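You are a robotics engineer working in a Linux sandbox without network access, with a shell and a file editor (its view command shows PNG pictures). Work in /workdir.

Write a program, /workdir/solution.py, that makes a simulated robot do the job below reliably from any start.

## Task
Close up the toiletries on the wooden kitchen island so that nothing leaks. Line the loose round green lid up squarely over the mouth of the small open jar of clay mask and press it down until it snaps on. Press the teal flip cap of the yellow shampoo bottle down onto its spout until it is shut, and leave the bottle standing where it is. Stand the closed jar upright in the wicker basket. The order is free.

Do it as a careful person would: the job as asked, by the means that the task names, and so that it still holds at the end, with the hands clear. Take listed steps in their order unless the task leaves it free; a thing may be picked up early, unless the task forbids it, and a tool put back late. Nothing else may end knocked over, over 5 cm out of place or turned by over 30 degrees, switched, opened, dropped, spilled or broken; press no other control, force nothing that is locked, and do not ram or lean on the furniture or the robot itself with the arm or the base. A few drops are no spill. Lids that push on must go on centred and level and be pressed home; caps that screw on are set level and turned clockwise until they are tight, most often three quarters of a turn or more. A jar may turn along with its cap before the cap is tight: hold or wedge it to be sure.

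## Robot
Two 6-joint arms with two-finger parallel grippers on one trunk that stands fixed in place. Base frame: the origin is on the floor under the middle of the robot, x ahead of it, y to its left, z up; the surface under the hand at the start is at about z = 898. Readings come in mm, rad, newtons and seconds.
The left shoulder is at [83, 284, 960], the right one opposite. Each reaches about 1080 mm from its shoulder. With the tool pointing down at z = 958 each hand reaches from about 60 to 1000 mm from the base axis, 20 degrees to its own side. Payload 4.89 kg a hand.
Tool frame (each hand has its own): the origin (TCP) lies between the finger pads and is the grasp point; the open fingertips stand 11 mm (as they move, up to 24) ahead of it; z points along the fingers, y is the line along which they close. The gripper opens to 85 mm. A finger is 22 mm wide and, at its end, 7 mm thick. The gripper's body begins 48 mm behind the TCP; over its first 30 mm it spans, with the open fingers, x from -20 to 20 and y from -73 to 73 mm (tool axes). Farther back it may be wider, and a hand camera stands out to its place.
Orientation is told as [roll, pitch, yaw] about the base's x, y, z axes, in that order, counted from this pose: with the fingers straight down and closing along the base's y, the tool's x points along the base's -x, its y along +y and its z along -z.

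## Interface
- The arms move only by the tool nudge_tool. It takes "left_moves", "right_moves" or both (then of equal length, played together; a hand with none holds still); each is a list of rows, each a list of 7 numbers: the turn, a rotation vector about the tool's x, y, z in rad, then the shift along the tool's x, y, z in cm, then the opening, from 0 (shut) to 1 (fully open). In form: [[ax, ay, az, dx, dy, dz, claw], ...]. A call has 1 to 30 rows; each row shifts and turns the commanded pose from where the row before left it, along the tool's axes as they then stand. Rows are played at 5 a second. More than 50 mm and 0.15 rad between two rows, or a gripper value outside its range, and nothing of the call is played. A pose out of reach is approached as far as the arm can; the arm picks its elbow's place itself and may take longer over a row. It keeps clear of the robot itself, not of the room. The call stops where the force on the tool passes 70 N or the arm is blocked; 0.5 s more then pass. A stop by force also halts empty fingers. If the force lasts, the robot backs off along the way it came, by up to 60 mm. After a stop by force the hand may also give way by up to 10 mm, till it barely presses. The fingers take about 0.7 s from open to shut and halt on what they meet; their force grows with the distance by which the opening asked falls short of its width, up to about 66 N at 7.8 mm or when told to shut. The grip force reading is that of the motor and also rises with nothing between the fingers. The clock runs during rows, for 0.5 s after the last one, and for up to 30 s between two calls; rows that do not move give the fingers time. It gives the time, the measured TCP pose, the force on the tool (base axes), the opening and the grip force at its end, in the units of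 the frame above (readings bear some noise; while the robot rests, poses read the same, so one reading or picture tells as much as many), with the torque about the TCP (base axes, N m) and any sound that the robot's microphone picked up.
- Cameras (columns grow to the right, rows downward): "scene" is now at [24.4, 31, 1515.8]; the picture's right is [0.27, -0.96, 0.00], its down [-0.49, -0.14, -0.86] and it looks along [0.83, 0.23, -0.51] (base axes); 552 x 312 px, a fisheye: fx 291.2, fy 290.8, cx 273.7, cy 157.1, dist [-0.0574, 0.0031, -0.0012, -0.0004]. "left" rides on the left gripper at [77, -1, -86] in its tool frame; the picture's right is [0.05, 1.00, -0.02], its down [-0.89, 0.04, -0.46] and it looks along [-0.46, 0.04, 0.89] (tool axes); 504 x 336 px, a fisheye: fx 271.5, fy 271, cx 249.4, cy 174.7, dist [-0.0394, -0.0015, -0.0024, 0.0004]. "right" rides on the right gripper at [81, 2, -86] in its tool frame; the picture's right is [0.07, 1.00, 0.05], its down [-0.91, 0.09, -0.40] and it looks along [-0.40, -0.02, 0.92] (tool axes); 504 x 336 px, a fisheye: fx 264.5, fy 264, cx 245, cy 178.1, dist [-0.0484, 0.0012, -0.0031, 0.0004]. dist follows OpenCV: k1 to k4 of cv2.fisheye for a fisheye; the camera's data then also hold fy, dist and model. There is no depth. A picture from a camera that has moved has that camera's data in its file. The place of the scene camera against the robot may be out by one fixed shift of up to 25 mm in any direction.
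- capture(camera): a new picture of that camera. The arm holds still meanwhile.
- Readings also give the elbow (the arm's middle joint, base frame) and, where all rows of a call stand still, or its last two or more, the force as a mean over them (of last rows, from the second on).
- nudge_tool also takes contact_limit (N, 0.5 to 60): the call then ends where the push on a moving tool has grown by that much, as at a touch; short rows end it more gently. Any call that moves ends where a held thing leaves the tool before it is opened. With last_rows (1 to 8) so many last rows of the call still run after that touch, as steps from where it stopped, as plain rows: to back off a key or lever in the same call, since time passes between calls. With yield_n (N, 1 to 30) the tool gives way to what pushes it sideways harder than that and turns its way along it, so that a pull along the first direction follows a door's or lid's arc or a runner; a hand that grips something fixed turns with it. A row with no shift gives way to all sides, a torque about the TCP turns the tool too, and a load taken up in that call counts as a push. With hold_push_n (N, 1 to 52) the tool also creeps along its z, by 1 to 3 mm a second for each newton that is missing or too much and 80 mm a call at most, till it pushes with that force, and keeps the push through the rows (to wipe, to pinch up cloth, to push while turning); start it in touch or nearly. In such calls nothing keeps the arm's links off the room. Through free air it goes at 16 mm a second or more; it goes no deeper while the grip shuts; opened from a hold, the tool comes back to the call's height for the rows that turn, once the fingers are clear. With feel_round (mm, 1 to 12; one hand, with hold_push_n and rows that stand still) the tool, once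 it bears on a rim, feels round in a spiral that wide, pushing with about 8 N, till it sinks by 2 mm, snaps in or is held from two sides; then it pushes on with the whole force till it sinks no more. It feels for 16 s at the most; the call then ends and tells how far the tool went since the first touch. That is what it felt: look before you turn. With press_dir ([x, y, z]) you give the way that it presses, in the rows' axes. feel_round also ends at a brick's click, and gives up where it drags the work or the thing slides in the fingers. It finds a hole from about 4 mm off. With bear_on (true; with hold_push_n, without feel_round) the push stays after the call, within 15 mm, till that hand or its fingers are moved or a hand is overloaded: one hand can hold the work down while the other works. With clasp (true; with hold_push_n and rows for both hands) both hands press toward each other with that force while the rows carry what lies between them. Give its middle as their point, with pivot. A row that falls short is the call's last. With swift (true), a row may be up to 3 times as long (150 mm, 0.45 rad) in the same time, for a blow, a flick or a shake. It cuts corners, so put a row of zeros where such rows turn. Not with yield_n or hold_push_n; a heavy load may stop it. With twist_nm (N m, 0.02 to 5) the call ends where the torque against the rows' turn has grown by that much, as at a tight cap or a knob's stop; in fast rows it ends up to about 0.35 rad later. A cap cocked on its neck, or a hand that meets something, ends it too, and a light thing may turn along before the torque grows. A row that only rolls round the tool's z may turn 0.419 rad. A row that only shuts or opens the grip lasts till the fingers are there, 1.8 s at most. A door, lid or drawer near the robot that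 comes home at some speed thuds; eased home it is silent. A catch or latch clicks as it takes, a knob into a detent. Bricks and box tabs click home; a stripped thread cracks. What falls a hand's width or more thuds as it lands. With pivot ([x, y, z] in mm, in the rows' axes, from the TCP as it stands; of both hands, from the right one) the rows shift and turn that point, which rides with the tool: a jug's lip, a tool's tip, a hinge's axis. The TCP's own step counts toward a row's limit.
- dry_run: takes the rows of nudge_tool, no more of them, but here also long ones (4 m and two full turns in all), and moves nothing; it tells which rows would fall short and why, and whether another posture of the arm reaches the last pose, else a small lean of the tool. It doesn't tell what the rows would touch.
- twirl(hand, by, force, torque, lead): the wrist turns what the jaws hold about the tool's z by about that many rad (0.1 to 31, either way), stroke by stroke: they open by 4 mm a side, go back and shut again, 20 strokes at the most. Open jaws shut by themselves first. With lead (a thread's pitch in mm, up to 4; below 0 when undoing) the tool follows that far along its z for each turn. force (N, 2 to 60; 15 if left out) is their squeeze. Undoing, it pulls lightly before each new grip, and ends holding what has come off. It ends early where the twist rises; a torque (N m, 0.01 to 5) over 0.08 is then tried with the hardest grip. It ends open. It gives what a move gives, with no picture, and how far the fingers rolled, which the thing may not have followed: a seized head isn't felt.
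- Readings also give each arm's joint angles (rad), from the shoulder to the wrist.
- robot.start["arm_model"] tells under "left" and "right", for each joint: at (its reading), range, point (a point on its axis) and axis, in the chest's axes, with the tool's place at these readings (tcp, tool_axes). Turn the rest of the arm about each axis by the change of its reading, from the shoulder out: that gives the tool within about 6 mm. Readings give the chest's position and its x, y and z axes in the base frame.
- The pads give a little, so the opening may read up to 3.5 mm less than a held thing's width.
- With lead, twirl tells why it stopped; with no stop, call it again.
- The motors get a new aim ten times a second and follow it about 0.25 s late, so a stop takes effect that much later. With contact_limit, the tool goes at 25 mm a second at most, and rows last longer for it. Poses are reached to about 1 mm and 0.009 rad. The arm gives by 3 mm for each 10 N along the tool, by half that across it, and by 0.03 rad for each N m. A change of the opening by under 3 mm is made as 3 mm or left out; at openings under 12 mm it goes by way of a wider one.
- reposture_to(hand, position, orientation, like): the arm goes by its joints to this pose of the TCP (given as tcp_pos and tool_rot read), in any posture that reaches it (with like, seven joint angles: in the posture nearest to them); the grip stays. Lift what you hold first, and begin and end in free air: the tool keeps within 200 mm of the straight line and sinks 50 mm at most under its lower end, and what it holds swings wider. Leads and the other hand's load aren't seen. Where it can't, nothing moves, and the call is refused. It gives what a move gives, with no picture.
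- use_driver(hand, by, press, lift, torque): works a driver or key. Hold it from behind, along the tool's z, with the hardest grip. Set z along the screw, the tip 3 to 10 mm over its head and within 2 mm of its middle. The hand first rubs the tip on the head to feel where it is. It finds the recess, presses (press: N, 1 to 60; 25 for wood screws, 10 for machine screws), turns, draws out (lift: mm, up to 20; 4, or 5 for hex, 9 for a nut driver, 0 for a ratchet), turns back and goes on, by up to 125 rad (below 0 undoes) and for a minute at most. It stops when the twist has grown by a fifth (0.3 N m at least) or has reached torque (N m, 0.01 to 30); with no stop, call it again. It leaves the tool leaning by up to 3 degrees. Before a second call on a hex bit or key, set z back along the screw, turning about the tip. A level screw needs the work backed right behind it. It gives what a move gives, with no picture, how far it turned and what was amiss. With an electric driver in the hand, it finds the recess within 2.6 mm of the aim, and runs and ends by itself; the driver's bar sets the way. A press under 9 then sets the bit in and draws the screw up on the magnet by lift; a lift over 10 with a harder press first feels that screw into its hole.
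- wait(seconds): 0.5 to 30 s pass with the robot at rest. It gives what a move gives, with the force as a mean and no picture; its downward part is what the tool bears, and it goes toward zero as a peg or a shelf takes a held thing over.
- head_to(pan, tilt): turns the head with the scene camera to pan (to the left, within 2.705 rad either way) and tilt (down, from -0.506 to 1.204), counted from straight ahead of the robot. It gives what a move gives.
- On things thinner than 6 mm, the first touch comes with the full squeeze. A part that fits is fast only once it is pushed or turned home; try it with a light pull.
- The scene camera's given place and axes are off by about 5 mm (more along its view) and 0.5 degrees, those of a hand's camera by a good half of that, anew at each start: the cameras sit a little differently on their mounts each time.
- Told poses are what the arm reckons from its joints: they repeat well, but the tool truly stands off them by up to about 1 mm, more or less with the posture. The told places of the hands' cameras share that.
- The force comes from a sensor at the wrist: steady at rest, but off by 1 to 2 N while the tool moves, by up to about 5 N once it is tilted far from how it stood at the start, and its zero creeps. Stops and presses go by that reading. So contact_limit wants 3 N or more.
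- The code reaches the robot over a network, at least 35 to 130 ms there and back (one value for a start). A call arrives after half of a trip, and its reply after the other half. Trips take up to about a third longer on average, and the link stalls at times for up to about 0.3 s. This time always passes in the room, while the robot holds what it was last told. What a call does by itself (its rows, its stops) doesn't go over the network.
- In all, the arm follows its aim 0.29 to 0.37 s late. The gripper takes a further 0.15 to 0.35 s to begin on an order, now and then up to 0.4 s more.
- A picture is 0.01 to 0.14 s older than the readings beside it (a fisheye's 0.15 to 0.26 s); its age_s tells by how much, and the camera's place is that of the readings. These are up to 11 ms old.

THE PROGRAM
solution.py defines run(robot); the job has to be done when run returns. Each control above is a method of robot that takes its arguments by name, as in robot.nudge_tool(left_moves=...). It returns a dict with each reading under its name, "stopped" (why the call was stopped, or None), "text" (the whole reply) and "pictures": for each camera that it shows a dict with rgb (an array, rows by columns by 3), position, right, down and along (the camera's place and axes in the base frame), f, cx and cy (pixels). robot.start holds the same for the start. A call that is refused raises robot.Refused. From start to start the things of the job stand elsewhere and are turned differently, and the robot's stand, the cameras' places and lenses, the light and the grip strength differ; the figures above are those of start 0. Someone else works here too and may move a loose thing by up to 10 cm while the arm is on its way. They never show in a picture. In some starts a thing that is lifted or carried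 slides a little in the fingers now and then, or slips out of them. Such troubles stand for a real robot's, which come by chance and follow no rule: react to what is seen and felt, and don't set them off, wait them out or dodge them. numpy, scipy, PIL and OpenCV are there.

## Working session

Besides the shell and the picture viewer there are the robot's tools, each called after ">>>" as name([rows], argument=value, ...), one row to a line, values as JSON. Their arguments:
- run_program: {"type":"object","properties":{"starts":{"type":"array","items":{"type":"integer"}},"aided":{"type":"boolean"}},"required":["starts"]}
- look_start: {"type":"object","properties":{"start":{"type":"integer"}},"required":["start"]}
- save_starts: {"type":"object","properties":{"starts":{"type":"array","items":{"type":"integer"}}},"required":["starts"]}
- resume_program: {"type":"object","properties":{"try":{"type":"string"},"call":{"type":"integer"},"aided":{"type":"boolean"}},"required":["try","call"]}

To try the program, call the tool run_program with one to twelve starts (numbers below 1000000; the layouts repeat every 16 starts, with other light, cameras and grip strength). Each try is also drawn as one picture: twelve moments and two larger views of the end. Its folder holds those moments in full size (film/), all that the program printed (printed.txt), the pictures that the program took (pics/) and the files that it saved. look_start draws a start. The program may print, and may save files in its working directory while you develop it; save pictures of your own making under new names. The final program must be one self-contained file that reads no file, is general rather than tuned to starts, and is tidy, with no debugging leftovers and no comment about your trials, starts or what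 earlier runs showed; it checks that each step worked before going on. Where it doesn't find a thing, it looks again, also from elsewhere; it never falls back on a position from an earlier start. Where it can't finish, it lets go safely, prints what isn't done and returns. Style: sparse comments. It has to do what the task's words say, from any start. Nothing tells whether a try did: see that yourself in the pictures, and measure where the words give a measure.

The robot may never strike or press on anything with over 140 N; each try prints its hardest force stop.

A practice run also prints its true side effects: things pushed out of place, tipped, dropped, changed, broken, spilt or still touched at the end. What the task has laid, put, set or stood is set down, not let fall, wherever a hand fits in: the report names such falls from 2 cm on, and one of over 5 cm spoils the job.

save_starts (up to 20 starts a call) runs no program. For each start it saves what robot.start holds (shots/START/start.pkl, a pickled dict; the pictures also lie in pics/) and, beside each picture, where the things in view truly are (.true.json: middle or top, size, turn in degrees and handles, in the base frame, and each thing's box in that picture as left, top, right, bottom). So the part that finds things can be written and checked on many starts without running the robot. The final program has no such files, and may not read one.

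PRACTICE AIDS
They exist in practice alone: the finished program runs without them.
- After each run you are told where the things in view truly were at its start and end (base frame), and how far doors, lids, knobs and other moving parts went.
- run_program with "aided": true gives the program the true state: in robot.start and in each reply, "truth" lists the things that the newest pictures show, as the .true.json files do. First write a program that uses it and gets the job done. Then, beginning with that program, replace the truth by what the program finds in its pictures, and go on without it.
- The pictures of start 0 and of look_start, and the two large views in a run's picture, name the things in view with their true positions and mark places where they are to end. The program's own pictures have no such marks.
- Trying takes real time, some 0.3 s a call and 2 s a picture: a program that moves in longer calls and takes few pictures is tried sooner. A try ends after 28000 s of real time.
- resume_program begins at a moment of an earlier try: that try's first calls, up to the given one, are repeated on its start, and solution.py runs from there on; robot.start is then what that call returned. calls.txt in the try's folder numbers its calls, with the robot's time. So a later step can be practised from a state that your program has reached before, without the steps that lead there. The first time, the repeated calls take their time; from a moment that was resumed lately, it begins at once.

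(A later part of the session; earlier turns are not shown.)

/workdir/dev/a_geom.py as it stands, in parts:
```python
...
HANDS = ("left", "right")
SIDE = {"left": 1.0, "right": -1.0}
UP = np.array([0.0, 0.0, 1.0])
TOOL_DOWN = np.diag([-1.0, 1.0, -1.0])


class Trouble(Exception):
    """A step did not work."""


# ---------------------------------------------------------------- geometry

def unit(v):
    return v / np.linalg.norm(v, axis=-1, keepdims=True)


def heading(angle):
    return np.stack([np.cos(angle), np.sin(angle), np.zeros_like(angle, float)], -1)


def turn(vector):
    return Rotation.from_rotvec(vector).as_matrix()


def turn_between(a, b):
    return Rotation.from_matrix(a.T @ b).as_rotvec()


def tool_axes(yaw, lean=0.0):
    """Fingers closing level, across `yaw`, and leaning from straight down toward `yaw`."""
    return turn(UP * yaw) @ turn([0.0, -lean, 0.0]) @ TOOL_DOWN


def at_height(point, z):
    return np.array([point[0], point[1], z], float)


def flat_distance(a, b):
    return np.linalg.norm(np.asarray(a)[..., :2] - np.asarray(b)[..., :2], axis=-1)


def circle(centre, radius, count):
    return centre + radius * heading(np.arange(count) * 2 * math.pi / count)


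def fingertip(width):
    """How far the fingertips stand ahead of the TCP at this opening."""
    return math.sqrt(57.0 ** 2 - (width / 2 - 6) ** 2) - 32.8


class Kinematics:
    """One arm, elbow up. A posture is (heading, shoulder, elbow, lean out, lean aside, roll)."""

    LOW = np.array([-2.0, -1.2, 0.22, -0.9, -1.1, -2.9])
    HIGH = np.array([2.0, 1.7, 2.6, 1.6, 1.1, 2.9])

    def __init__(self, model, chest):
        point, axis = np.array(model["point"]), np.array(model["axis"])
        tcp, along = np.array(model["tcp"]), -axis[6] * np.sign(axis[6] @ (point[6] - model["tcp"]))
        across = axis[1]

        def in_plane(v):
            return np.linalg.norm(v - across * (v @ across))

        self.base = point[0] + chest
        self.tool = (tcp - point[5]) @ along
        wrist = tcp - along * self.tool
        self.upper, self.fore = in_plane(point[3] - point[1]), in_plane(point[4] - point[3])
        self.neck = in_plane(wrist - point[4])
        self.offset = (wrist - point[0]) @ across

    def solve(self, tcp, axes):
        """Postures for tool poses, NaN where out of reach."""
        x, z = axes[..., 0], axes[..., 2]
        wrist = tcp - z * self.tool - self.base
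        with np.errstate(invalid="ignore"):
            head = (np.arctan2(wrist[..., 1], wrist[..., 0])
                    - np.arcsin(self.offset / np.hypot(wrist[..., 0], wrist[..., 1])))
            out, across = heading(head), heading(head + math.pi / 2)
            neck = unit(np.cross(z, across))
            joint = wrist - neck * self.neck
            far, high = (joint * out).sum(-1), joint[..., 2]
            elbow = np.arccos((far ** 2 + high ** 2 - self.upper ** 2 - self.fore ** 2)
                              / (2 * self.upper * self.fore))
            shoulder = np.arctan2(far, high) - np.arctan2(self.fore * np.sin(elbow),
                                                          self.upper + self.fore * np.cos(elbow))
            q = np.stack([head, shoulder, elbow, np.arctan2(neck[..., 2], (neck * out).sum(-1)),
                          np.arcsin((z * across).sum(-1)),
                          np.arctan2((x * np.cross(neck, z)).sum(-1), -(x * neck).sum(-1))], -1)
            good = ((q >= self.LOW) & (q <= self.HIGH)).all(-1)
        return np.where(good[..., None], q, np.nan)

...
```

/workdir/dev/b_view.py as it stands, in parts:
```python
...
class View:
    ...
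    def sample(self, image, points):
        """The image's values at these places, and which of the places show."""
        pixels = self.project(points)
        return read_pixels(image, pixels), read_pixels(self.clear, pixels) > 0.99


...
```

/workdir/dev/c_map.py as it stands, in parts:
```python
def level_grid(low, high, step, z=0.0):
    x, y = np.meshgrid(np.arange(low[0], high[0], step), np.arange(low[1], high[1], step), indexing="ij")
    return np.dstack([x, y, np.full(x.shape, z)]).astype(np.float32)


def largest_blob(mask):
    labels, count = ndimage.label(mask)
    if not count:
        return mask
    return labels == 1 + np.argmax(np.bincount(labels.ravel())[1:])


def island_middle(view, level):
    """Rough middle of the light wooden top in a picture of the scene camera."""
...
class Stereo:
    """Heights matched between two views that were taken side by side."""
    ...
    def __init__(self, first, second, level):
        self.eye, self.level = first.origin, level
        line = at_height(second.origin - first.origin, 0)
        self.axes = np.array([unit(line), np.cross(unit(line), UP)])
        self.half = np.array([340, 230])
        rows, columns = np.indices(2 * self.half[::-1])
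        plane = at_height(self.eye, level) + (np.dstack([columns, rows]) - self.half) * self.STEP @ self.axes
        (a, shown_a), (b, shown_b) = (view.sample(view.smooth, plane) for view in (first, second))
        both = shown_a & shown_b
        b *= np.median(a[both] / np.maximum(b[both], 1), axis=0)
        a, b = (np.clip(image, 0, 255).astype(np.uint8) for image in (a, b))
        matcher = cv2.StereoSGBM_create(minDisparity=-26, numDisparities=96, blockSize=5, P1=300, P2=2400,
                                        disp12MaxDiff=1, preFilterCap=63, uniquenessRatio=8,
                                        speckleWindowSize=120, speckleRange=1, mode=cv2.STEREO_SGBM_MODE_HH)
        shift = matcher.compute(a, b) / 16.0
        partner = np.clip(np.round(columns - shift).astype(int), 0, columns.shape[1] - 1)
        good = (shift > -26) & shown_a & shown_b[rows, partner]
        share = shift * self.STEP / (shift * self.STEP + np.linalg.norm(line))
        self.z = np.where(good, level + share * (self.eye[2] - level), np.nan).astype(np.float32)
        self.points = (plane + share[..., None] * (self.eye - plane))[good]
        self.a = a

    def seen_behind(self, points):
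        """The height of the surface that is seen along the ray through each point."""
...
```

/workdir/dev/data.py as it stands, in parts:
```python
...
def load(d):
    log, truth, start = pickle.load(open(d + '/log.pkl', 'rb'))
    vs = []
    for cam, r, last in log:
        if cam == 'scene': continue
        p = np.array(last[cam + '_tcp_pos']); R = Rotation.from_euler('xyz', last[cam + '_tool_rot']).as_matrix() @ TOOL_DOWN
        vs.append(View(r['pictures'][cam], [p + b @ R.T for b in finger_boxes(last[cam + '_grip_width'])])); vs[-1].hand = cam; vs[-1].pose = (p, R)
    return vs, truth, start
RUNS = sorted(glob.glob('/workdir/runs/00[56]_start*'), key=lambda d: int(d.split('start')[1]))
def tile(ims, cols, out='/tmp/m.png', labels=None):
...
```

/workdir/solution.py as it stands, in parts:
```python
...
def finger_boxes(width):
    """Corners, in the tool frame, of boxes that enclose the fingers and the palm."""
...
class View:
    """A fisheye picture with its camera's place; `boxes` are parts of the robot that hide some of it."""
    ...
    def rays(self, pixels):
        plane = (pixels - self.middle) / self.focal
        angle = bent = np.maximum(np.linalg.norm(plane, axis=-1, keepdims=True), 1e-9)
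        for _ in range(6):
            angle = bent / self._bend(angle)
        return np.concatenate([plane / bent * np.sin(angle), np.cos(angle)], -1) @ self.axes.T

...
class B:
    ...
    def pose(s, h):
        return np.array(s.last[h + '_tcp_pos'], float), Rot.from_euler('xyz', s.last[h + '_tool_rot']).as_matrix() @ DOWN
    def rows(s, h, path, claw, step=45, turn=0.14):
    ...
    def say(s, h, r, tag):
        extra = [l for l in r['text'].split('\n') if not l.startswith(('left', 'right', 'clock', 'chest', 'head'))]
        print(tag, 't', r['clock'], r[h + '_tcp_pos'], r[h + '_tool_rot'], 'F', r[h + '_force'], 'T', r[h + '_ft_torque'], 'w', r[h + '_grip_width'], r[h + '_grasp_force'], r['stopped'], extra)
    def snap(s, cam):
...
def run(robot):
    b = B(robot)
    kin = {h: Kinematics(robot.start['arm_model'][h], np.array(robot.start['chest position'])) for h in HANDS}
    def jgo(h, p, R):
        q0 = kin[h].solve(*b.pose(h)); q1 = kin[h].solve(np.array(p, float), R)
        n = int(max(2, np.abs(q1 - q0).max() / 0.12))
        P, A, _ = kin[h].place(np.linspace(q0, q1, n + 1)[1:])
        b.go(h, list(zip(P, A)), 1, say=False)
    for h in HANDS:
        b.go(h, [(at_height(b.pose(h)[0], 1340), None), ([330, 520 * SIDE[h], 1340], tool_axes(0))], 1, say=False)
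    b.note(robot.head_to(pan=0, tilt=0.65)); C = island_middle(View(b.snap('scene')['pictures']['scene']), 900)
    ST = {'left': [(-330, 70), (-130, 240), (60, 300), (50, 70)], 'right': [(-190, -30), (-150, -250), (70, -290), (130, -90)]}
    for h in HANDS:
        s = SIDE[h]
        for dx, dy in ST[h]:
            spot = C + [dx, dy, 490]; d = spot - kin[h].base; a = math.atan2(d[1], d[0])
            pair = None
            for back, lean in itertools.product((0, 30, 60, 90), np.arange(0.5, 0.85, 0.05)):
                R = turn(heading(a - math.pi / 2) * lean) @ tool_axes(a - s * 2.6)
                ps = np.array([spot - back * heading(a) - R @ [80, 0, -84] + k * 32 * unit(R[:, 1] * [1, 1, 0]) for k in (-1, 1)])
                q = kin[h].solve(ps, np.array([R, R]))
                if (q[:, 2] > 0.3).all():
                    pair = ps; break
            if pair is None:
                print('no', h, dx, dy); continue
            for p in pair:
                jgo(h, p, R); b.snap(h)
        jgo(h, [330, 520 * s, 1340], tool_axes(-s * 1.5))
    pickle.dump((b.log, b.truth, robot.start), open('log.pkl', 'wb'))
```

View /tmp/m.png

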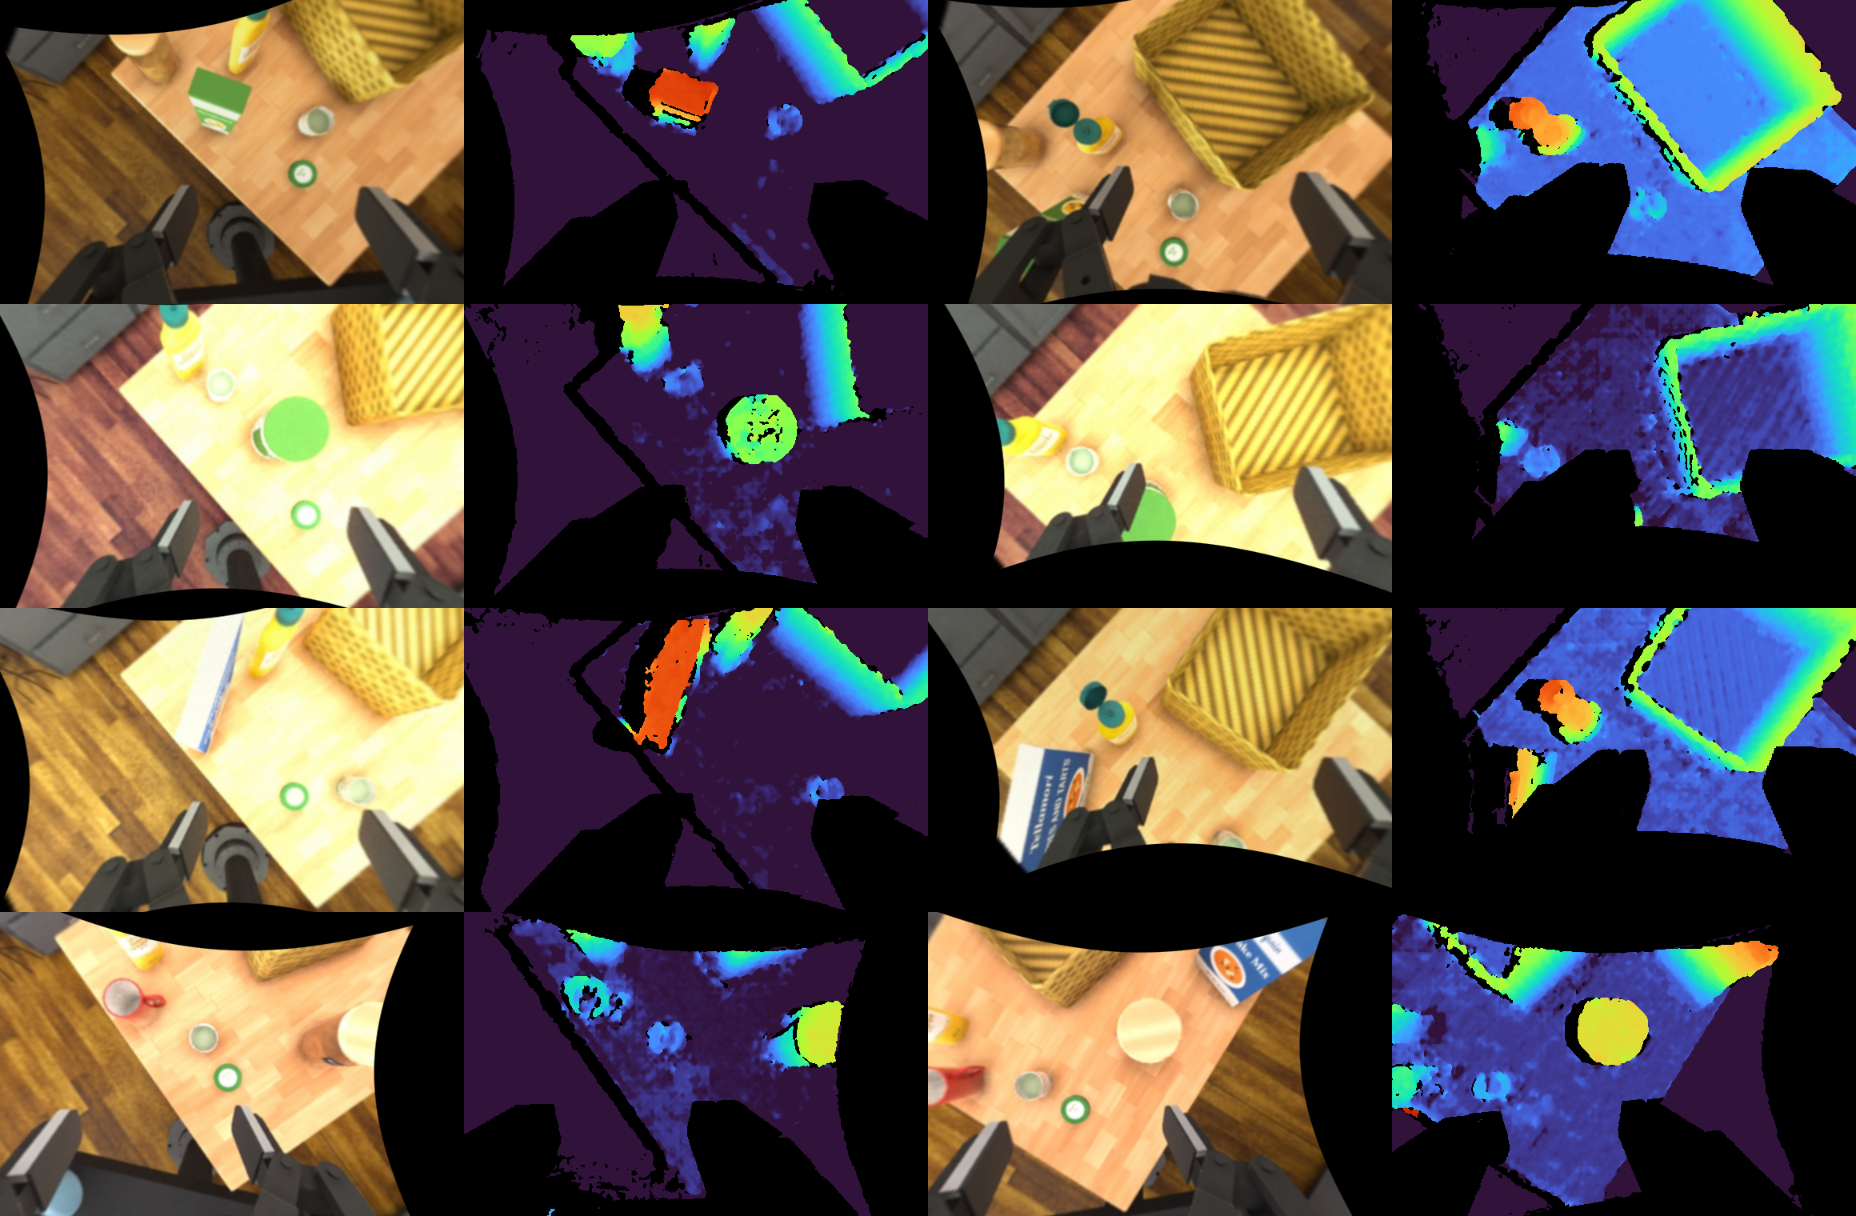

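```bash
cd /workdir && cat > /tmp/t.py <<'E'
exec(open('/workdir/dev/data.py').read())
import warnings; warnings.simplefilter('ignore')
ims=[];L=[]
for d in RUNS:
    vs,T,_=load(d)
    j=np.array(T['clay mask jar']['centre']);z=T['clay mask jar']['foot_top_z'][0]
    f=T['junior shampoo bottle flip lid'];u=np.cross(f['axis'],UP);cap=np.array(f['pivot'])-u*20.6-UP*2
    for h in HANDS:
        V=[v for v in vs if v.hand==h]
        def best(p):
            W=[v for v in V if v.sample(v.rgb,circle(p,40,8))[1].all()]
            return min(W,key=lambda v:flat_distance(v.origin,p)) if W else None
        def col(p,r):
            v=best(p)
            return np.median(v.sample(v.smooth,circle(p,r,24))[0],0).astype(int) if v else None
        if h=='left' or int(d.split('start')[1])>100: print(d.split('start')[1],h[0],'clay',col(at_height(j,z+36),10),'tab',col(at_height(j,z),65),'lid',col(at_height(T['lid']['centre'],z+9),29) if 'lid' in T else '','cap',col(cap,10))
        v=best(at_height(j,z+36))
        if v: ims.append(cv2.resize(v.sample(v.rgb,level_grid(j-60,j+60,1.5,z+40))[0],None,fx=1.8,fy=1.8));L.append(d.split('start')[1]+h[0])
tile(ims,12,labels=L)
E
python3 /tmp/t.py
```

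```text
0 l clay [185 194 147] tab [233 189 118] lid [116 187  91] cap [ 57 124 105]
1 l clay None tab None lid [128 199 117] cap [ 81 155 155]
2 l clay [169 183 151] tab [242 190 135] lid [ 96 160  86] cap [ 66 121 122]
3 l clay [176 195 159] tab [234 191 129] lid [159 234 134] cap [ 92 157 155]
4 l clay [199 235 166] tab [250 203 127] lid [127 159  90] cap [ 56 112  96]
5 l clay [217 249 192] tab [236 218 152] lid [128 205 111] cap [ 85 168 145]
6 l clay [204 210 151] tab [251 206 135] lid [110 176  78] cap [ 69 133 123]
7 l clay [180 189 155] tab [229 191 142] lid [106 163  90] cap [ 53 118 114]
8 l clay [198 202 181] tab [240 211 166] lid [125 177 118] cap None
9 l clay [152 163 127] tab [226 167 109] lid [107 161  84] cap [ 77 118 118]
10 l clay [215 220 185] tab [248 210 160] lid [129 202 108] cap [ 75 136 136]
11 l clay [196 217 177] tab [236 217 156] lid [123 186 111] cap [ 93 167 159]
12 l clay [221 228 170] tab [254 231 156] lid [119 185  86] cap [ 91 183 157]
13 l clay [191 193 165] tab [250 190 151] lid [194 197 141] cap [ 56 108 112]
14 l clay [135 155 119] tab [195 160  96] lid [ 80 135  68] cap [ 46 104  96]
15 l clay [204 238 199] tab [254 245 160] lid [146 222 138] cap [ 66 148 150]
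16 l clay [143 158 127] tab [201 154  92] lid [107 160  91] cap [ 54 109 101]
103 l clay [236 254 206] tab [254 250 171] lid [175 246 142] cap [ 62 154 138]
103 r clay [254 254 254] tab [254 254 228] lid [157 237 152] cap [ 69 166 179]
104 l clay None tab None lid [120 153 101] cap [ 55 116 115]
104 r clay [148 174 142] tab [212 169 109] lid [140 188 127] cap [ 66 127 123]
106 l clay [254 254 237] tab [254 254 246] lid [137 224 112] cap [ 85 161 152]
106 r clay [234 253 191] tab [254 254 187] lid [177 232 141] cap [ 80 156 140]
109 l clay [160 176 151] tab [205 163 124] lid [ 87 160  88] cap [ 53 113 119]
109 r clay [187 197 148] tab [236 180 120] lid [132 197 104] cap [ 70 127 114]
110 l clay [193 213 192] tab [252 201 162] lid [ 98 170 103] cap [ 55 108 119]
110 r clay [191 188 177] tab [214 186 160] lid [115 176 111] cap None
114 l clay [191 196 150] tab [254 193 132] lid [136 191 104] cap [ 84 142 123]
114 r clay [204 217 173] tab [253 207 139] lid [211 231 153] cap [ 71 141 132]
115 l clay [212 239 172] tab [254 239 153] lid [170 241 137] cap [ 60 135 110]
115 r clay [237 254 226] tab [254 254 210] lid [114 210 101] cap [ 69 133 115]
```

View /tmp/m.png

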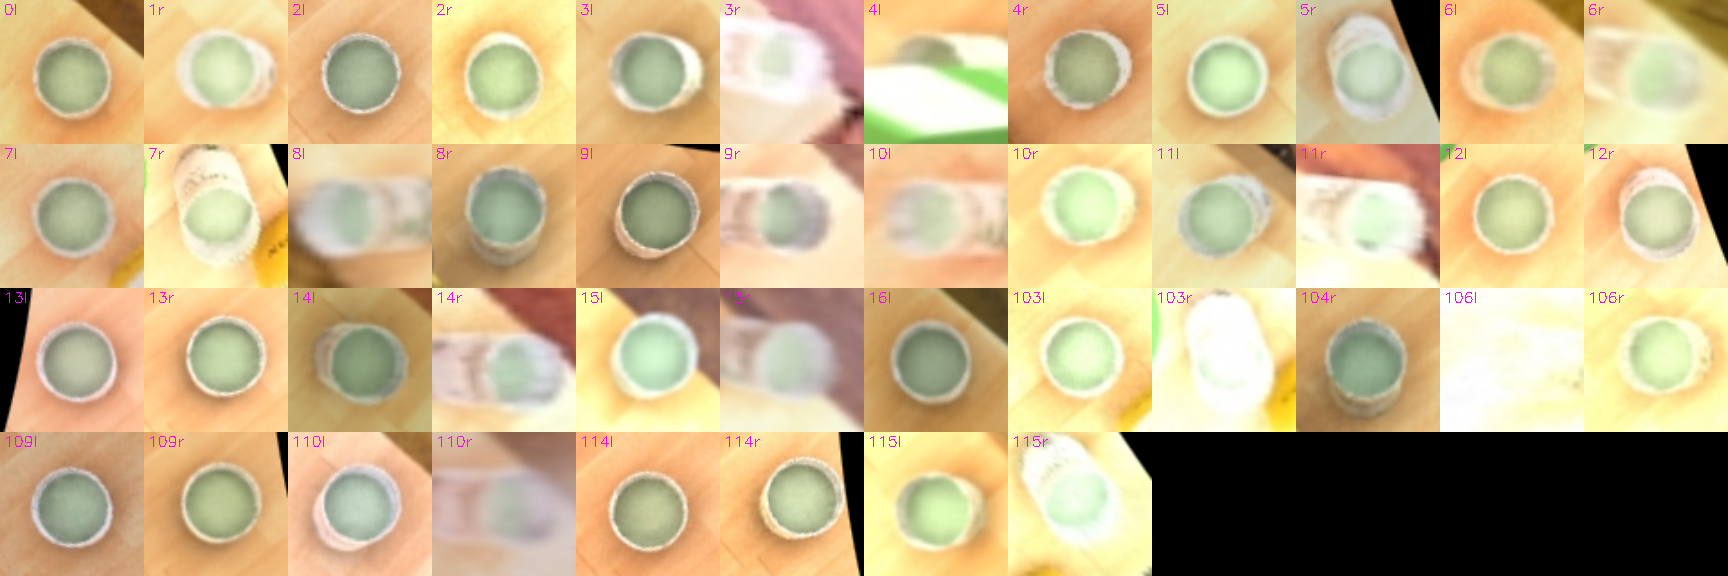

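```bash
cd /workdir && python3 - <<'E'
s=open('dev/a_geom.py').read()
s=s.replace('''    def solve(self, tcp, axes):
        """Postures for tool poses, NaN where out of reach."""''','''    def solve(self, tcp, axes, slack=0.0):
        """Postures for tool poses, NaN where out of reach."""''').replace("((q >= self.LOW) & (q <= self.HIGH))","((q >= self.LOW - slack) & (q <= self.HIGH + slack))")
s=s.replace('''        tcp, along = np.array(model["tcp"]), -axis[6] * np.sign(axis[6] @ (point[6] - model["tcp"]))
        across = axis[1]
''','''        tcp = np.array(model["tcp"])
        along, across = unit(tcp - point[6]), axis[1]
''')
s=s.replace("LOW = np.array([-2.0, -1.2, 0.22, -0.9, -1.1, -2.9])","LOW = np.array([-2.0, -1.2, 0.25, -0.9, -1.1, -2.85])").replace("1.6, 1.1, 2.9])","1.6, 1.1, 2.85])")
open('dev/a_geom.py','w').write(s)
s=open('dev/c_map.py').read()
s=s.replace("        self.a = a\n","        self.colours = a[good].astype(np.float32)\n")
s=s.replace("        self.eye, self.level = first.origin, level\n","        self.views, self.eye, self.level = [first, second], first.origin, level\n")
s=s.replace('''        self.z = np.where(good, level + share * (self.eye[2] - level), np.nan).astype(np.float32)
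''','''        highest = ndimage.maximum_filter(np.where(good, level + share * (self.eye[2] - level), -np.inf), 5)
        self.z = np.where(good, highest, np.nan)
''')
s="# ---------------------------------------------------------------- the map of the island\n\n"+s
s+='''def commonest_height(pairs):
    z = np.concatenate([pair.points[::7, 2] for pair in pairs])
    counts, edges = np.histogram(z, np.arange(750, 1050, 10))
    return float(np.median(z[abs(z - edges[counts.argmax()] - 5) < 12]))


class Terrain:
    """How high things stand over the island's top, and how far places are from them."""

    CELL = 8.0
    LOW, HIGH = np.array([200.0, -800.0]), np.array([1400.0, 800.0])

    def __init__(self, pairs, level):
        self.level = level
        self.grid = level_grid(self.LOW, self.HIGH, self.CELL, level)
        heights = np.fmax.reduce([self._heights(pair, pairs) for pair in pairs])
        top = largest_blob(ndimage.binary_opening(abs(heights) < 20, iterations=2))
        island = np.zeros(top.shape, np.uint8)
        if top.any():
            corners = cv2.boxPoints(cv2.minAreaRect(cv2.findNonZero(top.astype(np.uint8))))
            cv2.fillConvexPoly(island, corners.astype(np.int32), 1)
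        self.heights = np.where(ndimage.binary_dilation(island, iterations=12), heights, np.nan)
        self.distances = None
        self.leave_out([])

    def _heights(self, pair, pairs):
        points = pair.points[pair.points[:, 2] > self.level - 25]
        points = points[((points[:, :2] > self.LOW) & (points[:, :2] < self.HIGH - self.CELL)).all(1)]
        raised = points[:, 2] > self.level + 12
        votes = np.zeros(len(points))
        for other in pairs:
            gap = points[raised, 2] - other.seen_behind(points[raised])
            votes[raised] += 1.0 * (abs(gap) < 14) - (gap > 14)
        points = points[~raised | (votes > 0)]
        cells = np.ravel_multi_index(self.cell(points), self.grid.shape[:2])
        order = np.lexsort((-points[:, 2], cells))
        cells, first, count = np.unique(cells[order], return_index=True, return_counts=True)
        heights = np.full(self.grid.shape[:2], np.nan)
        heights.flat[cells[count > 3]] = points[order[first[count > 3] + 3], 2] - self.level
        return heights

    def cell(self, points):
        index = np.round((points[..., :2] - self.LOW) / self.CELL).astype(int)
        return tuple(np.moveaxis(np.clip(index, 0, np.array(self.grid.shape[:2]) - 1), -1, 0))

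    def leave_out(self, places):
        """Reckon the distances without the low things at these places, which are kept track of apart."""
        heights = np.nan_to_num(self.heights)
        for place in places:
            heights[(flat_distance(self.grid, place) < 56) & (heights < 85)] = 0
        heights[heights < 22] = -1
        empty = np.arange(0, 440, self.CELL) > heights[..., None]
        empty[0, 0, 0] = False
        self.distances = ndimage.distance_transform_edt(empty, self.CELL).astype(np.float32)

    def distance(self, points):
        index = (points - at_height(self.LOW, self.level)) / self.CELL
        above = np.maximum(index[..., 2] - self.distances.shape[2], 0) * self.CELL
        return ndimage.map_coordinates(self.distances, np.moveaxis(index, -1, 0), order=1, mode="nearest") + above


'''
open('dev/c_map.py','w').write(s)
E
cat > dev/e_hand.py <<'E'
# ---------------------------------------------------------------- the arms

class Hand:
    """One arm with its gripper and camera."""

    def __init__(self, robot, name, readings):
        self.robot, self.name, self.readings = robot, name, readings
        self.arm = Kinematics(readings["arm_model"][name], np.array(readings["chest position"]))
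        self.aim = tcp, axes = self.pose()
        camera = View(readings["pictures"][name])
        self.eye = (camera.origin - tcp) @ axes
        self.upper_ray = camera.rays(np.array([camera.middle[0], 80.0])) @ axes
        self.opening = OPEN
        self.load = np.zeros((0, 3))
        self.heard = ""

    def read(self, key):
        return np.array(self.readings[f"{self.name}_{key}"], float)

    def pose(self):
        return self.read("tcp_pos"), Rotation.from_euler("xyz", self.read("tool_rot")).as_matrix() @ TOOL_DOWN

    def posture(self):
        return self.arm.solve(*self.aim, slack=3.0)

    def width(self):
        return float(np.clip(self.read("grip_width"), 0, OPEN))

    def bearing(self, place):
        return math.atan2(place[1] - self.arm.base[1], place[0] - self.arm.base[0])

    def spheres(self, q, width, load):
        """Centres and radii of spheres that cover the arm; the small ones are the fingertips and the load."""
        half, tip = width / 2, fingertip(width)
        parts = [(0, 0, -92, 40), (0, 0, -125, 42), (*(self.eye + (6, 0, -14)), 30), (52, 0, -110, 24)]
        for side in (-1, 1):
            parts += [(x, side * (half + 4), tip - z, 7) for x in (-6, 6) for z in (5, 17)]
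            parts += [(0, side * (half + 12), tip - 36, 17), (0, side * (half / 2 + 30), -62, 25),
                      (0, side * 18, -68, 24)]
        parts = np.array(parts + [(*point, 4) for point in load])
        tcp, axes, (middle, end, bend, wrist) = self.arm.place(q)
        centres, radii = [tcp[..., None, :] + parts[:, :3] @ np.swapaxes(axes, -1, -2)], [parts[:, 3]]
        for start, stop, count, radius in (
                (wrist - 20 * axes[..., 2], wrist + 90 * axes[..., 2], 4, 45),
                (bend + 0.2 * (bend - wrist), wrist, 4, 46), (end + 0.15 * (end - bend), bend, 5, 46),
                (middle, end, 10, 50), (self.arm.base + bend - end, middle + bend - end, 7, 66)):
            centres.append(np.linspace(start, stop, count, axis=-2))
            radii.append(np.full(count, radius))
        return np.concatenate(centres, -2), np.concatenate(radii)

    def _play(self, rows, **options):
        self.heard = ""
        for first in range(0, len(rows), 30):
            moves = [[*map(float, row), self.opening / OPEN] for row in rows[first:first + 30]]
            reply = self.robot.nudge_tool(**{f"{self.name}_moves": moves}, **options)
            self.readings.update(reply)
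            self.heard += " ".join(line for line in reply["text"].splitlines() if line.startswith("heard"))
            if reply["stopped"]:
                break
        # Rows count from the commanded pose, which is followed here; small lags of the joints are not chased.
        (tcp, axes), (aim, aim_axes) = self.pose(), self.aim
        miss, twist = tcp - aim, turn_between(aim_axes, axes)
        self.aim = (aim + miss * (1.0 if np.linalg.norm(miss) > 1.2 else 0.5),
                    aim_axes @ turn(twist * (1.0 if np.linalg.norm(twist) > 0.02 else 0.3)))
        return reply["stopped"]

    def follow(self, poses, step=40.0, rest=0, **options):
        """Go through these poses in straight lines. Returns why the arm was stopped, if it was."""
        (tcp, axes), rows = self.aim, []
        for next_tcp, next_axes in poses:
            shift, twist = next_tcp - tcp, turn_between(axes, next_axes)
            count = max(1, math.ceil(np.linalg.norm(shift) / step), math.ceil(np.linalg.norm(twist) / 0.145))
            for _ in range(count):
                rows.append([*twist / count, *shift @ axes / count / 10])
                axes = axes @ turn(twist / count)
            tcp = next_tcp
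        self.aim = tcp, axes
        return self._play(rows + [np.zeros(6)] * rest, **options)

    def shift(self, by, step=20.0, **options):
        return self.follow([(self.aim[0] + by, self.aim[1])], step, **options)

    def stay(self, rows, **options):
        return self._play([np.zeros(6)] * rows, **options)

    def grip(self, opening):
        if opening != self.opening:
            self.opening = opening
            self.stay(1)

    def rise_to(self, z, step=15.0):
        """After a press the commanded pose may lie below the tool, so this goes by the readings."""
        for _ in range(4):
            if self.pose()[0][2] > z - 3:
                break
            self.shift(UP * (z - self.aim[0][2]), step)

    def picture(self):
        self.readings.update(self.robot.wait(seconds=0.5))
        tcp, axes = self.pose()
        boxes = finger_boxes(self.width())
        return View(self.robot.capture(camera=self.name)["pictures"][self.name], [tcp + b @ axes.T for b in boxes])


class Planner:
    """Chooses poses and ways that keep an arm off the island, the things on it and the other arm."""

    TRAVEL = np.array([3.0, 2.0, 1.5, 2.0, 2.0, 0.8])

    def __init__(self, hands):
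        self.hands = hands
        self.terrain = None
        self.loose = {}

    def clearance(self, hand, q, width=None, load=None, at=None):
        """Least gap round the arm in each posture. Working `at` a thing, it may touch that and the top."""
        gaps = np.full(q.shape[:-1], -np.inf)
        good = ~np.isnan(q[..., 0])
        centres, radii = hand.spheres(q[good], hand.width() if width is None else width,
                                      hand.load if load is None else load)
        if self.terrain is None:
            gap = centres[..., 2] - radii - (ROUGH_LEVEL + TALLEST)
        else:
            gap = centres[..., 2] - radii - self.terrain.level
            if at:
                gap = np.where(radii < 20, np.inf, 2 * gap)
            gap = np.minimum(gap, self.terrain.distance(centres) - radii)
        for name, top in self.loose.items():
            if name != at:
                gap = np.minimum(gap, np.hypot(np.maximum(flat_distance(centres, top) - LID_RADIUS, 0),
                                               np.maximum(centres[..., 2] - top[2], 0)) - radii)
        for other in self.hands:
            if other is not hand:
                big = radii > 28
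                for centre, radius in zip(*other.spheres(other.posture(), OPEN, [])):
                    if radius > 20:
                        apart = np.linalg.norm(centres[:, big] - centre, axis=-1) - radii[big] - radius - 30
                        gap[:, big] = np.minimum(gap[:, big], apart)
        gaps[good] = gap.min(-1)
        return gaps

    def rate(self, hand, tcps, axes, **how):
        """Costs and clearances of choices, each of which is one set of tool axes at several places."""
        q = hand.arm.solve(tcps, np.broadcast_to(axes[:, None], tcps.shape + (3,)))
        gaps = self.clearance(hand, q, **how).min(1)
        costs = (np.maximum(50 - gaps, 0) ** 2 / 25 + abs(q[:, 0] - hand.posture()) @ self.TRAVEL
                 + 40 * np.maximum(0.5 - q[..., 2].min(1), 0))
        return np.where(gaps > LEAST_GAP, costs, np.inf), gaps

    def route(self, hand, goal):
        """Postures from here to the goal, by way of raised ones where things stand between."""
        start = hand.posture()
        lifts = np.array([(0, 0, 0, 0, 0, 0)] + [(0, -up * (1 + fold / 2), up * fold, 0, 0, 0)
                                                 for up in (0.08, 0.16, 0.26, 0.38, 0.52, 0.7) for fold in (-0.5, 0.6)])
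        firsts, lasts = (np.clip(q + lifts, np.minimum(q, hand.arm.LOW), np.maximum(q, hand.arm.HIGH))
                         for q in (start, goal))
        needed = min(20, self.clearance(hand, np.array([start, goal])).min() - 4)

        def cost(a, b, count):
            gaps = self.clearance(hand, np.linspace(a, b, count))
            length = np.linalg.norm((b - a) * self.TRAVEL, axis=-1)
            risk = (np.maximum(70 - gaps, 0) ** 2).mean(0) / 100
            return length * (1 + risk) + 10 * np.maximum(needed - gaps.min(0), 0), gaps.min(0)

        (up, up_gap), (down, down_gap) = cost(start, firsts, 16), cost(lasts, goal, 16)
        over, over_gap = cost(firsts[:, None], lasts[None], 36)
        i, j = np.unravel_index(np.argmin(up[:, None] + over + down), over.shape)
        if min(up_gap[i], over_gap[i, j], down_gap[j]) < min(needed - 4, LEAST_GAP):
            raise Trouble("there is no clear way for the arm")
        return [start, firsts[i], lasts[j], goal]

    def travel(self, hand, tcp, axes):
        goal = hand.arm.solve(tcp, axes, slack=0.08)
        if np.isnan(goal[0]):
            raise Trouble("a place is out of reach")
        step = 25.0 if len(hand.load) else 42.0
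        poses = []
        for a, b in itertools.pairwise(self.route(hand, goal)):
            tcps, turned, _ = hand.arm.place(np.linspace(a, b, 9))
            rows = max(np.linalg.norm(np.diff(tcps, axis=0), axis=1).max() / step,
                       max(np.linalg.norm(turn_between(*pair)) for pair in itertools.pairwise(turned)) / 0.14)
            if rows > 1e-6:
                poses += zip(*hand.arm.place(np.linspace(a, b, math.ceil(8 * rows) + 1)[1:])[:2])
        stopped = hand.follow(poses or [(tcp, axes)], step + 4)
        if stopped:
            raise Trouble(f"the arm was stopped on its way: {stopped}")
        if np.linalg.norm(hand.pose()[0] - tcp) > 15:
            raise Trouble("the arm fell short of its aim")

    def park(self, hand):
        place = np.array([330.0, 520.0 * SIDE[hand.name], ROUGH_LEVEL + 440])
        if np.linalg.norm(hand.pose()[0] - place) > 20:
            roll = np.clip(hand.posture()[5], -2.2, 2.2)
            self.travel(hand, place, tool_axes(hand.arm.solve(place, TOOL_DOWN)[5] - roll))

    def make_way_for(self, hand):
        for other in self.hands:
            if other is not hand:
                self.park(other)

    def viewpoints(self, hand, target, eyes, baseline=0.0):
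        """The best pose that shows the target from one of the eyes, the first preferred: cost, TCPs, axes."""
        tcps, axes, extra = [], [], []
        for (rank, eye), down, aside in itertools.product(enumerate(eyes), (0.38, 0.24), (0.0, -0.3, 0.3)):
            ray = unit(np.array([-math.tan(down), math.tan(aside), 1.0]))
            sight = unit(target - eye)
            facing = Rotation.align_vectors([sight], [TOOL_DOWN @ ray])[0].as_matrix() @ TOOL_DOWN
            for spun in turn(sight * np.arange(0, 2 * math.pi, math.pi / 12)[:, None]) @ facing:
                half = unit(at_height(spun[:, 1], 0)) * baseline / 2
                tcps.append(eye - spun @ hand.eye + [-half, half])
                axes.append(spun)
                extra.append(6 * rank + 12 * abs(aside) + 40 * (0.38 - down))
        costs = self.rate(hand, np.array(tcps), np.array(axes))[0] + extra
        best = np.argmin(costs)
        return costs[best], tcps[best], axes[best]

    def stereo(self, hand, target, height):
        """A pair of pictures from about that far over the target, or None if the hand can't get there."""
        back = heading(hand.bearing(target))
        eyes = [target + UP * height - back * by for by in (0, 40, 80, 130, 190)]
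        cost, tcps, axes = self.viewpoints(hand, target, eyes, baseline=64.0)
        if np.isinf(cost):
            return None
        self.make_way_for(hand)
        self.travel(hand, tcps[0], axes)
        first = hand.picture()
        hand.shift(tcps[1] - tcps[0], 33)
        return Stereo(first, hand.picture(), ROUGH_LEVEL)


E
python3 - <<'E'
s=open('/workdir/dev/a_geom.py').read()
s=s.replace('''TOOL_DOWN = np.diag([-1.0, 1.0, -1.0])
''','''TOOL_DOWN = np.diag([-1.0, 1.0, -1.0])
OPEN = 85.0
ROUGH_LEVEL = 900.0
TALLEST = 300.0
LEAST_GAP = 4.0

# Nominal sizes; the pictures refine them.
LID_RADIUS, LID_HEIGHT, LABEL_RADIUS = 36.0, 9.5, 22.0
JAR_RADIUS, JAR_HEIGHT, CLAY_HEIGHT, CLOSED_HEIGHT = 32.0, 49.0, 37.0, 53.0
''')
open('/workdir/dev/a_geom.py','w').write(s)
E
cat > dev/rec.py <<'E'


import pickle as _pk, time as _time
class Rec:
    def __init__(s, robot):
        s._r = robot; s.start = robot.start; s.Refused = robot.Refused; s.log = []; s.last = dict(robot.start); s.truth = {}; s._note(robot.start)
    def _note(s, r):
        for x in r.get('truth') or []: s.truth[x['name']] = x
    def __getattr__(s, name):
        def call(**kw):
            r = getattr(s._r, name)(**kw); s._note(r)
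            if 'left_tcp_pos' in r: s.last = r
            if name == 'capture': s.log.append((kw['camera'], r, s.last))
            return r
        return call
    def save(s): _pk.dump((s.log, s.truth, s.start), open('log.pkl', 'wb'))
E
cat > dev/e5.py <<'E'
def run(robot):
    robot = Rec(robot)
    try: work(robot)
    finally: robot.save()
def work(robot):
    readings = dict(robot.start)
    hands = [Hand(robot, n, readings) for n in HANDS]
    pl = Planner(hands)
    for h in hands: pl.park(h)
    robot.head_to(pan=0, tilt=0.65); robot.wait(seconds=0.5)
    C = island_middle(View(robot.capture(camera='scene')['pictures']['scene']), 900)
    ST = {'left': [(-260, 60), (-110, 250), (70, 290), (70, 60)], 'right': [(-150, -70), (-120, -270), (90, -290), (150, -70)]}
    pairs = []
    for h in hands:
        for dx, dy in ST[h.name]:
            t = _time.process_time(); pairs.append(pl.stereo(h, C + [dx, dy, 0], 500))
    print('cpu', _time.process_time() - t, [p is None for p in pairs])
    pairs = [p for p in pairs if p]
    level = commonest_height(pairs); T = robot.truth
    print(level, T['lid']['foot_top_z'], [round(commonest_height([p])) for p in pairs])
    pl.terrain = Terrain(pairs, level)
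    pl.loose = {'lid': at_height(T['lid']['centre'], level + 9.5), 'jar': at_height(T['clay mask jar']['centre'], level + 49)}
    pl.terrain.leave_out(pl.loose.values())
    axes = np.array([tool_axes(a) for a in np.arange(0, 6.28, math.pi / 12)])
    def choice(h, name):
        top = pl.loose[name]
        tcps = np.stack([top - axes @ (h.eye + h.upper_ray * 175), top + UP * 36 + 0 * axes[:, 0], top + UP * 5 + 0 * axes[:, 0]], 1)
        c, g = pl.rate(h, tcps, axes, at=name); i = np.argmin(c)
        return c[i], g[i], tcps[i], axes[i]
    h = min(hands, key=lambda h: choice(h, 'lid')[0] + choice(h, 'jar')[0])
    pl.make_way_for(h)
    for name in ('lid', 'jar'):
        c, g, tcps, R = choice(h, name); print(h.name, name, round(c, 1), round(g, 1))
        pl.travel(h, tcps[0], R); h.picture()
        h.follow([(tcps[1], R)], 25); h.picture()
    f = T['junior shampoo bottle flip lid']; piv = np.array(f['pivot']); a = unit(np.array(f['axis'])); u = np.cross(a, UP)
    h = hands[0]; pl.make_way_for(h)
    for eyes in ([piv + UP * 170 + a * k for k in (0, 40, 80, 120)], [piv + a * 140 + UP * k for k in (40, 80, 120)]):
        c, tcps, R = pl.viewpoints(h, piv, eyes); print('cap', round(c, 1))
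        if np.isfinite(c): pl.travel(h, tcps[0], R); h.picture()
    pl.park(h)
E
cat dev/[a-z]_*.py dev/rec.py dev/e5.py > solution.py
```

```text
(no output)
```

>>> run_program(starts=[4,103], aided=true)

```text
start 4: the program crashed; ended at 10 s after 5 calls; force stops 0; side effects: none; picture: runs/008_start4/film.png
truly, at the start (base frame, mm): clay mask jar middle [653.0, -119.0, 917.0], turned -74.0 degrees; junior shampoo bottle flip lid middle [856.0, 63.0, 1101.0], turned to 131.2 degrees (shut 0.0, open 150.0); cart basket top [912.0, -259.0, 899.0], turned 120.0 degrees; spaghetti box middle [676.0, 113.0, 1023.0], turned -115.0 degrees; lid middle [530.0, -87.0, 897.0], turned -46.0 degrees
truly, at the end (base frame, mm): clay mask jar middle [653.0, -119.0, 917.0], turned -74.0 degrees; junior shampoo bottle flip lid middle [856.0, 63.0, 1101.0], turned to 131.2 degrees (shut 0.0, open 150.0); cart basket top [912.0, -259.0, 899.0], turned 120.0 degrees
truly, parts that move: junior shampoo bottle flip lid turns from 0 (shut) to 150 (open) degrees: 131.2 at the start, 131.2 to 131.2 on the way, 131.2 at the end
cpu 0.026063960000000108 [True, True, True, True, True, True, True, True]
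Traceback (most recent call last):
  File "solution.py", line 570, in run
    try: work(robot)
         ~~~~^^^^^^^
  File "solution.py", line 586, in work
    level = commonest_height(pairs); T = robot.truth
  File "solution.py", line 262, in commonest_height
    z = np.concatenate([pair.points[::7, 2] for pair in pairs])
ValueError: need at least one array to concatenate

start 103: the program crashed; ended at 9 s after 5 calls; force stops 0; side effects: none; picture: runs/008_start103/film.png
truly, at the start (base frame, mm): clay mask jar middle [838.0, 125.0, 934.0], turned 86.0 degrees; junior shampoo bottle flip lid middle [924.0, 222.0, 1113.0], turned to 148.0 degrees (shut 0.0, open 150.0); lid middle [532.0, -78.0, 914.0], turned -45.0 degrees
truly, at the end (base frame, mm): clay mask jar middle [838.0, 125.0, 934.0], turned 86.0 degrees; junior shampoo bottle flip lid middle [924.0, 222.0, 1113.0], turned to 148.0 degrees (shut 0.0, open 150.0)
truly, parts that move: junior shampoo bottle flip lid turns from 0 (shut) to 150 (open) degrees: 148 at the start, 148 to 148 on the way, 148 at the end
cpu 0.018871768999999983 [True, True, True, True, True, True, True, True]
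Traceback (most recent call last):
  File "solution.py", line 570, in run
    try: work(robot)
         ~~~~^^^^^^^
  File "solution.py", line 586, in work
    level = commonest_height(pairs); T = robot.truth
  File "solution.py", line 262, in commonest_height
    z = np.concatenate([pair.points[::7, 2] for pair in pairs])
ValueError: need at least one array to concatenate
```

```bash
cd /workdir && python3 - <<'E'
s=open('dev/e_hand.py').read()
s=s.replace('''        if self.terrain is None:
            gap = centres[..., 2] - radii - (ROUGH_LEVEL + TALLEST)
        else:
            gap = centres[..., 2] - radii - self.terrain.level
            if at:
                gap = np.where(radii < 20, np.inf, 2 * gap)
            gap = np.minimum(gap, self.terrain.distance(centres) - radii)
''','''        floor = self.terrain.level if self.terrain else ROUGH_LEVEL + TALLEST
        gap = np.where(radii < 50, centres[..., 2] - radii - floor, np.inf)
        if at:
            gap = np.where(radii < 20, np.inf, 2 * gap)
        if self.terrain:
            gap = np.minimum(gap, self.terrain.distance(centres) - radii)
''')
open('dev/e_hand.py','w').write(s)
E
cat > dev/mock.py <<'E'
import pickle, copy
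class Mock:
    class Refused(Exception): pass
    def __init__(s, n):
        s.start = pickle.load(open(f'/workdir/shots/{n}/start.pkl', 'rb')); s.r = dict(s.start); s.r['text'] = ''; s.r['pictures'] = {}; s.rows = 0
        s.p = {h: (np.array(s.r[h + '_tcp_pos']), Rotation.from_euler('xyz', s.r[h + '_tool_rot']).as_matrix() @ TOOL_DOWN) for h in HANDS}
        s.p0 = dict(s.p)
    def nudge_tool(s, **kw):
        for h in HANDS:
            rows = kw.get(h + '_moves') or []
            assert len(rows) <= 30
            for r in rows:
                assert np.linalg.norm(r[:3]) <= .15 and np.linalg.norm(r[3:6]) <= 5
                p, R = s.p[h]; s.p[h] = p + R @ np.array(r[3:6]) * 10, R @ turn(r[:3]); s.r[h + '_grip_width'] = 85 * r[6]; s.rows += 1
            s.r[h + '_tcp_pos'] = s.p[h][0]; s.r[h + '_tool_rot'] = Rotation.from_matrix(s.p[h][1] @ TOOL_DOWN).as_euler('xyz')
        return dict(s.r)
    def wait(s, **kw): return dict(s.r)
    head_to = wait
    def capture(s, camera):
        c = dict(s.start['pictures'][camera])
        if camera != 'scene':
            M = s.p[camera][1] @ s.p0[camera][1].T
            c['position'] = s.p[camera][0] + M @ (c['position'] - s.p0[camera][0])
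            for k in ('right', 'down', 'along'): c[k] = M @ c[k]
            print(camera, c['position'].round(), c['along'].round(2), c['down'].round(2), s.rows)
        return {'pictures': {camera: c}}
E
cat dev/[a-z]_*.py dev/rec.py dev/e5.py > solution.py; cd /tmp; cat /workdir/solution.py /workdir/dev/mock.py > t.py; echo "run(Mock(4))" >> t.py; python3 t.py 2>&1 | head -18
```

```text
left [ 517.  -85. 1400.] [ 0.01  0.11 -0.99] [-0.09  0.99  0.11] 47
left [ 453.  -85. 1400.] [ 0.01  0.11 -0.99] [-0.09  0.99  0.11] 49
left [ 663.  121. 1400.] [-0.05  0.1  -0.99] [-0.57  0.81  0.11] 56
left [ 607.   89. 1400.] [-0.05  0.1  -0.99] [-0.57  0.81  0.11] 58
left [ 831.  173. 1400.] [-0.09  0.06 -0.99] [-0.9   0.42  0.11] 64
left [ 799.  117. 1400.] [-0.09  0.06 -0.99] [-0.9   0.42  0.11] 66
left [ 771.  -18. 1400.] [ 0.06 -0.   -1.  ] [-0.76  0.65 -0.05] 70
left [ 726.  -63. 1400.] [ 0.06 -0.   -1.  ] [-0.76  0.65 -0.05] 72
right [ 564. -207. 1400.] [-0.05 -0.01 -1.  ] [-0.34 -0.94  0.02] 108
right [ 626. -223. 1400.] [-0.05 -0.01 -1.  ] [-0.34 -0.94  0.02] 110
right [ 597. -399. 1400.] [-0.05  0.01 -1.  ] [-0.57 -0.82  0.02] 115
right [ 653. -431. 1400.] [-0.05  0.01 -1.  ] [-0.57 -0.82  0.02] 117
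right [ 819. -407. 1400.] [-0.04  0.03 -1.  ] [-0.9  -0.43  0.02] 121
right [ 851. -463. 1400.] [-0.04  0.03 -1.  ] [-0.9  -0.43  0.02] 123
right [ 840. -197. 1400.] [ 0.04  0.05 -1.  ] [-0.9  -0.43 -0.06] 130
right [ 872. -252. 1400.] [ 0.04  0.05 -1.  ] [-0.9  -0.43 -0.06] 132
cpu 0.4691352819999999 [False, False, False, False, False, False, False, False]
Traceback (most recent call last):
```

```bash
cd /workdir && python3 - <<'E'
s=open('dev/e_hand.py').read()
s=s.replace('''                extra.append(6 * rank + 12 * abs(aside) + 40 * (0.38 - down))
''','''                # A pair covers most with the camera beyond the fingers.
                extra.append(6 * rank + 12 * abs(aside) + 40 * (0.38 - down) - baseline / 8 * spun[0, 0])
''')
open('dev/e_hand.py','w').write(s)
E
cat dev/[a-z]_*.py dev/rec.py dev/e5.py > solution.py; cd /tmp; cat /workdir/solution.py /workdir/dev/mock.py > t.py; echo "run(Mock(4))" >> t.py; python3 t.py 2>&1 | head -16 | sed -n '1~2p'
```

```text
left [ 485.  -53. 1400.] [-0.11  0.01 -0.99] [-0.99 -0.09  0.11] 59
left [ 627.  136. 1400.] [-0.11 -0.02 -0.99] [-0.93 -0.34  0.11] 69
left [ 808.  176. 1400.] [-0.06 -0.28 -0.96] [-0.96 -0.26  0.13] 76
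left [ 749.   -9. 1400.] [ 0.02 -0.08 -1.  ] [-1.   -0.07 -0.01] 81
right [ 567. -199. 1400.] [-0.05  0.01 -1.  ] [-0.57 -0.82  0.02] 121
right [ 617. -384. 1400.] [-0.03  0.04 -1.  ] [-0.98 -0.18  0.02] 129
right [ 827. -404. 1400.] [-0.03  0.04 -1.  ] [-0.98 -0.18  0.02] 136
right [ 840. -197. 1400.] [ 0.04  0.05 -1.  ] [-0.9  -0.43 -0.06] 145
```

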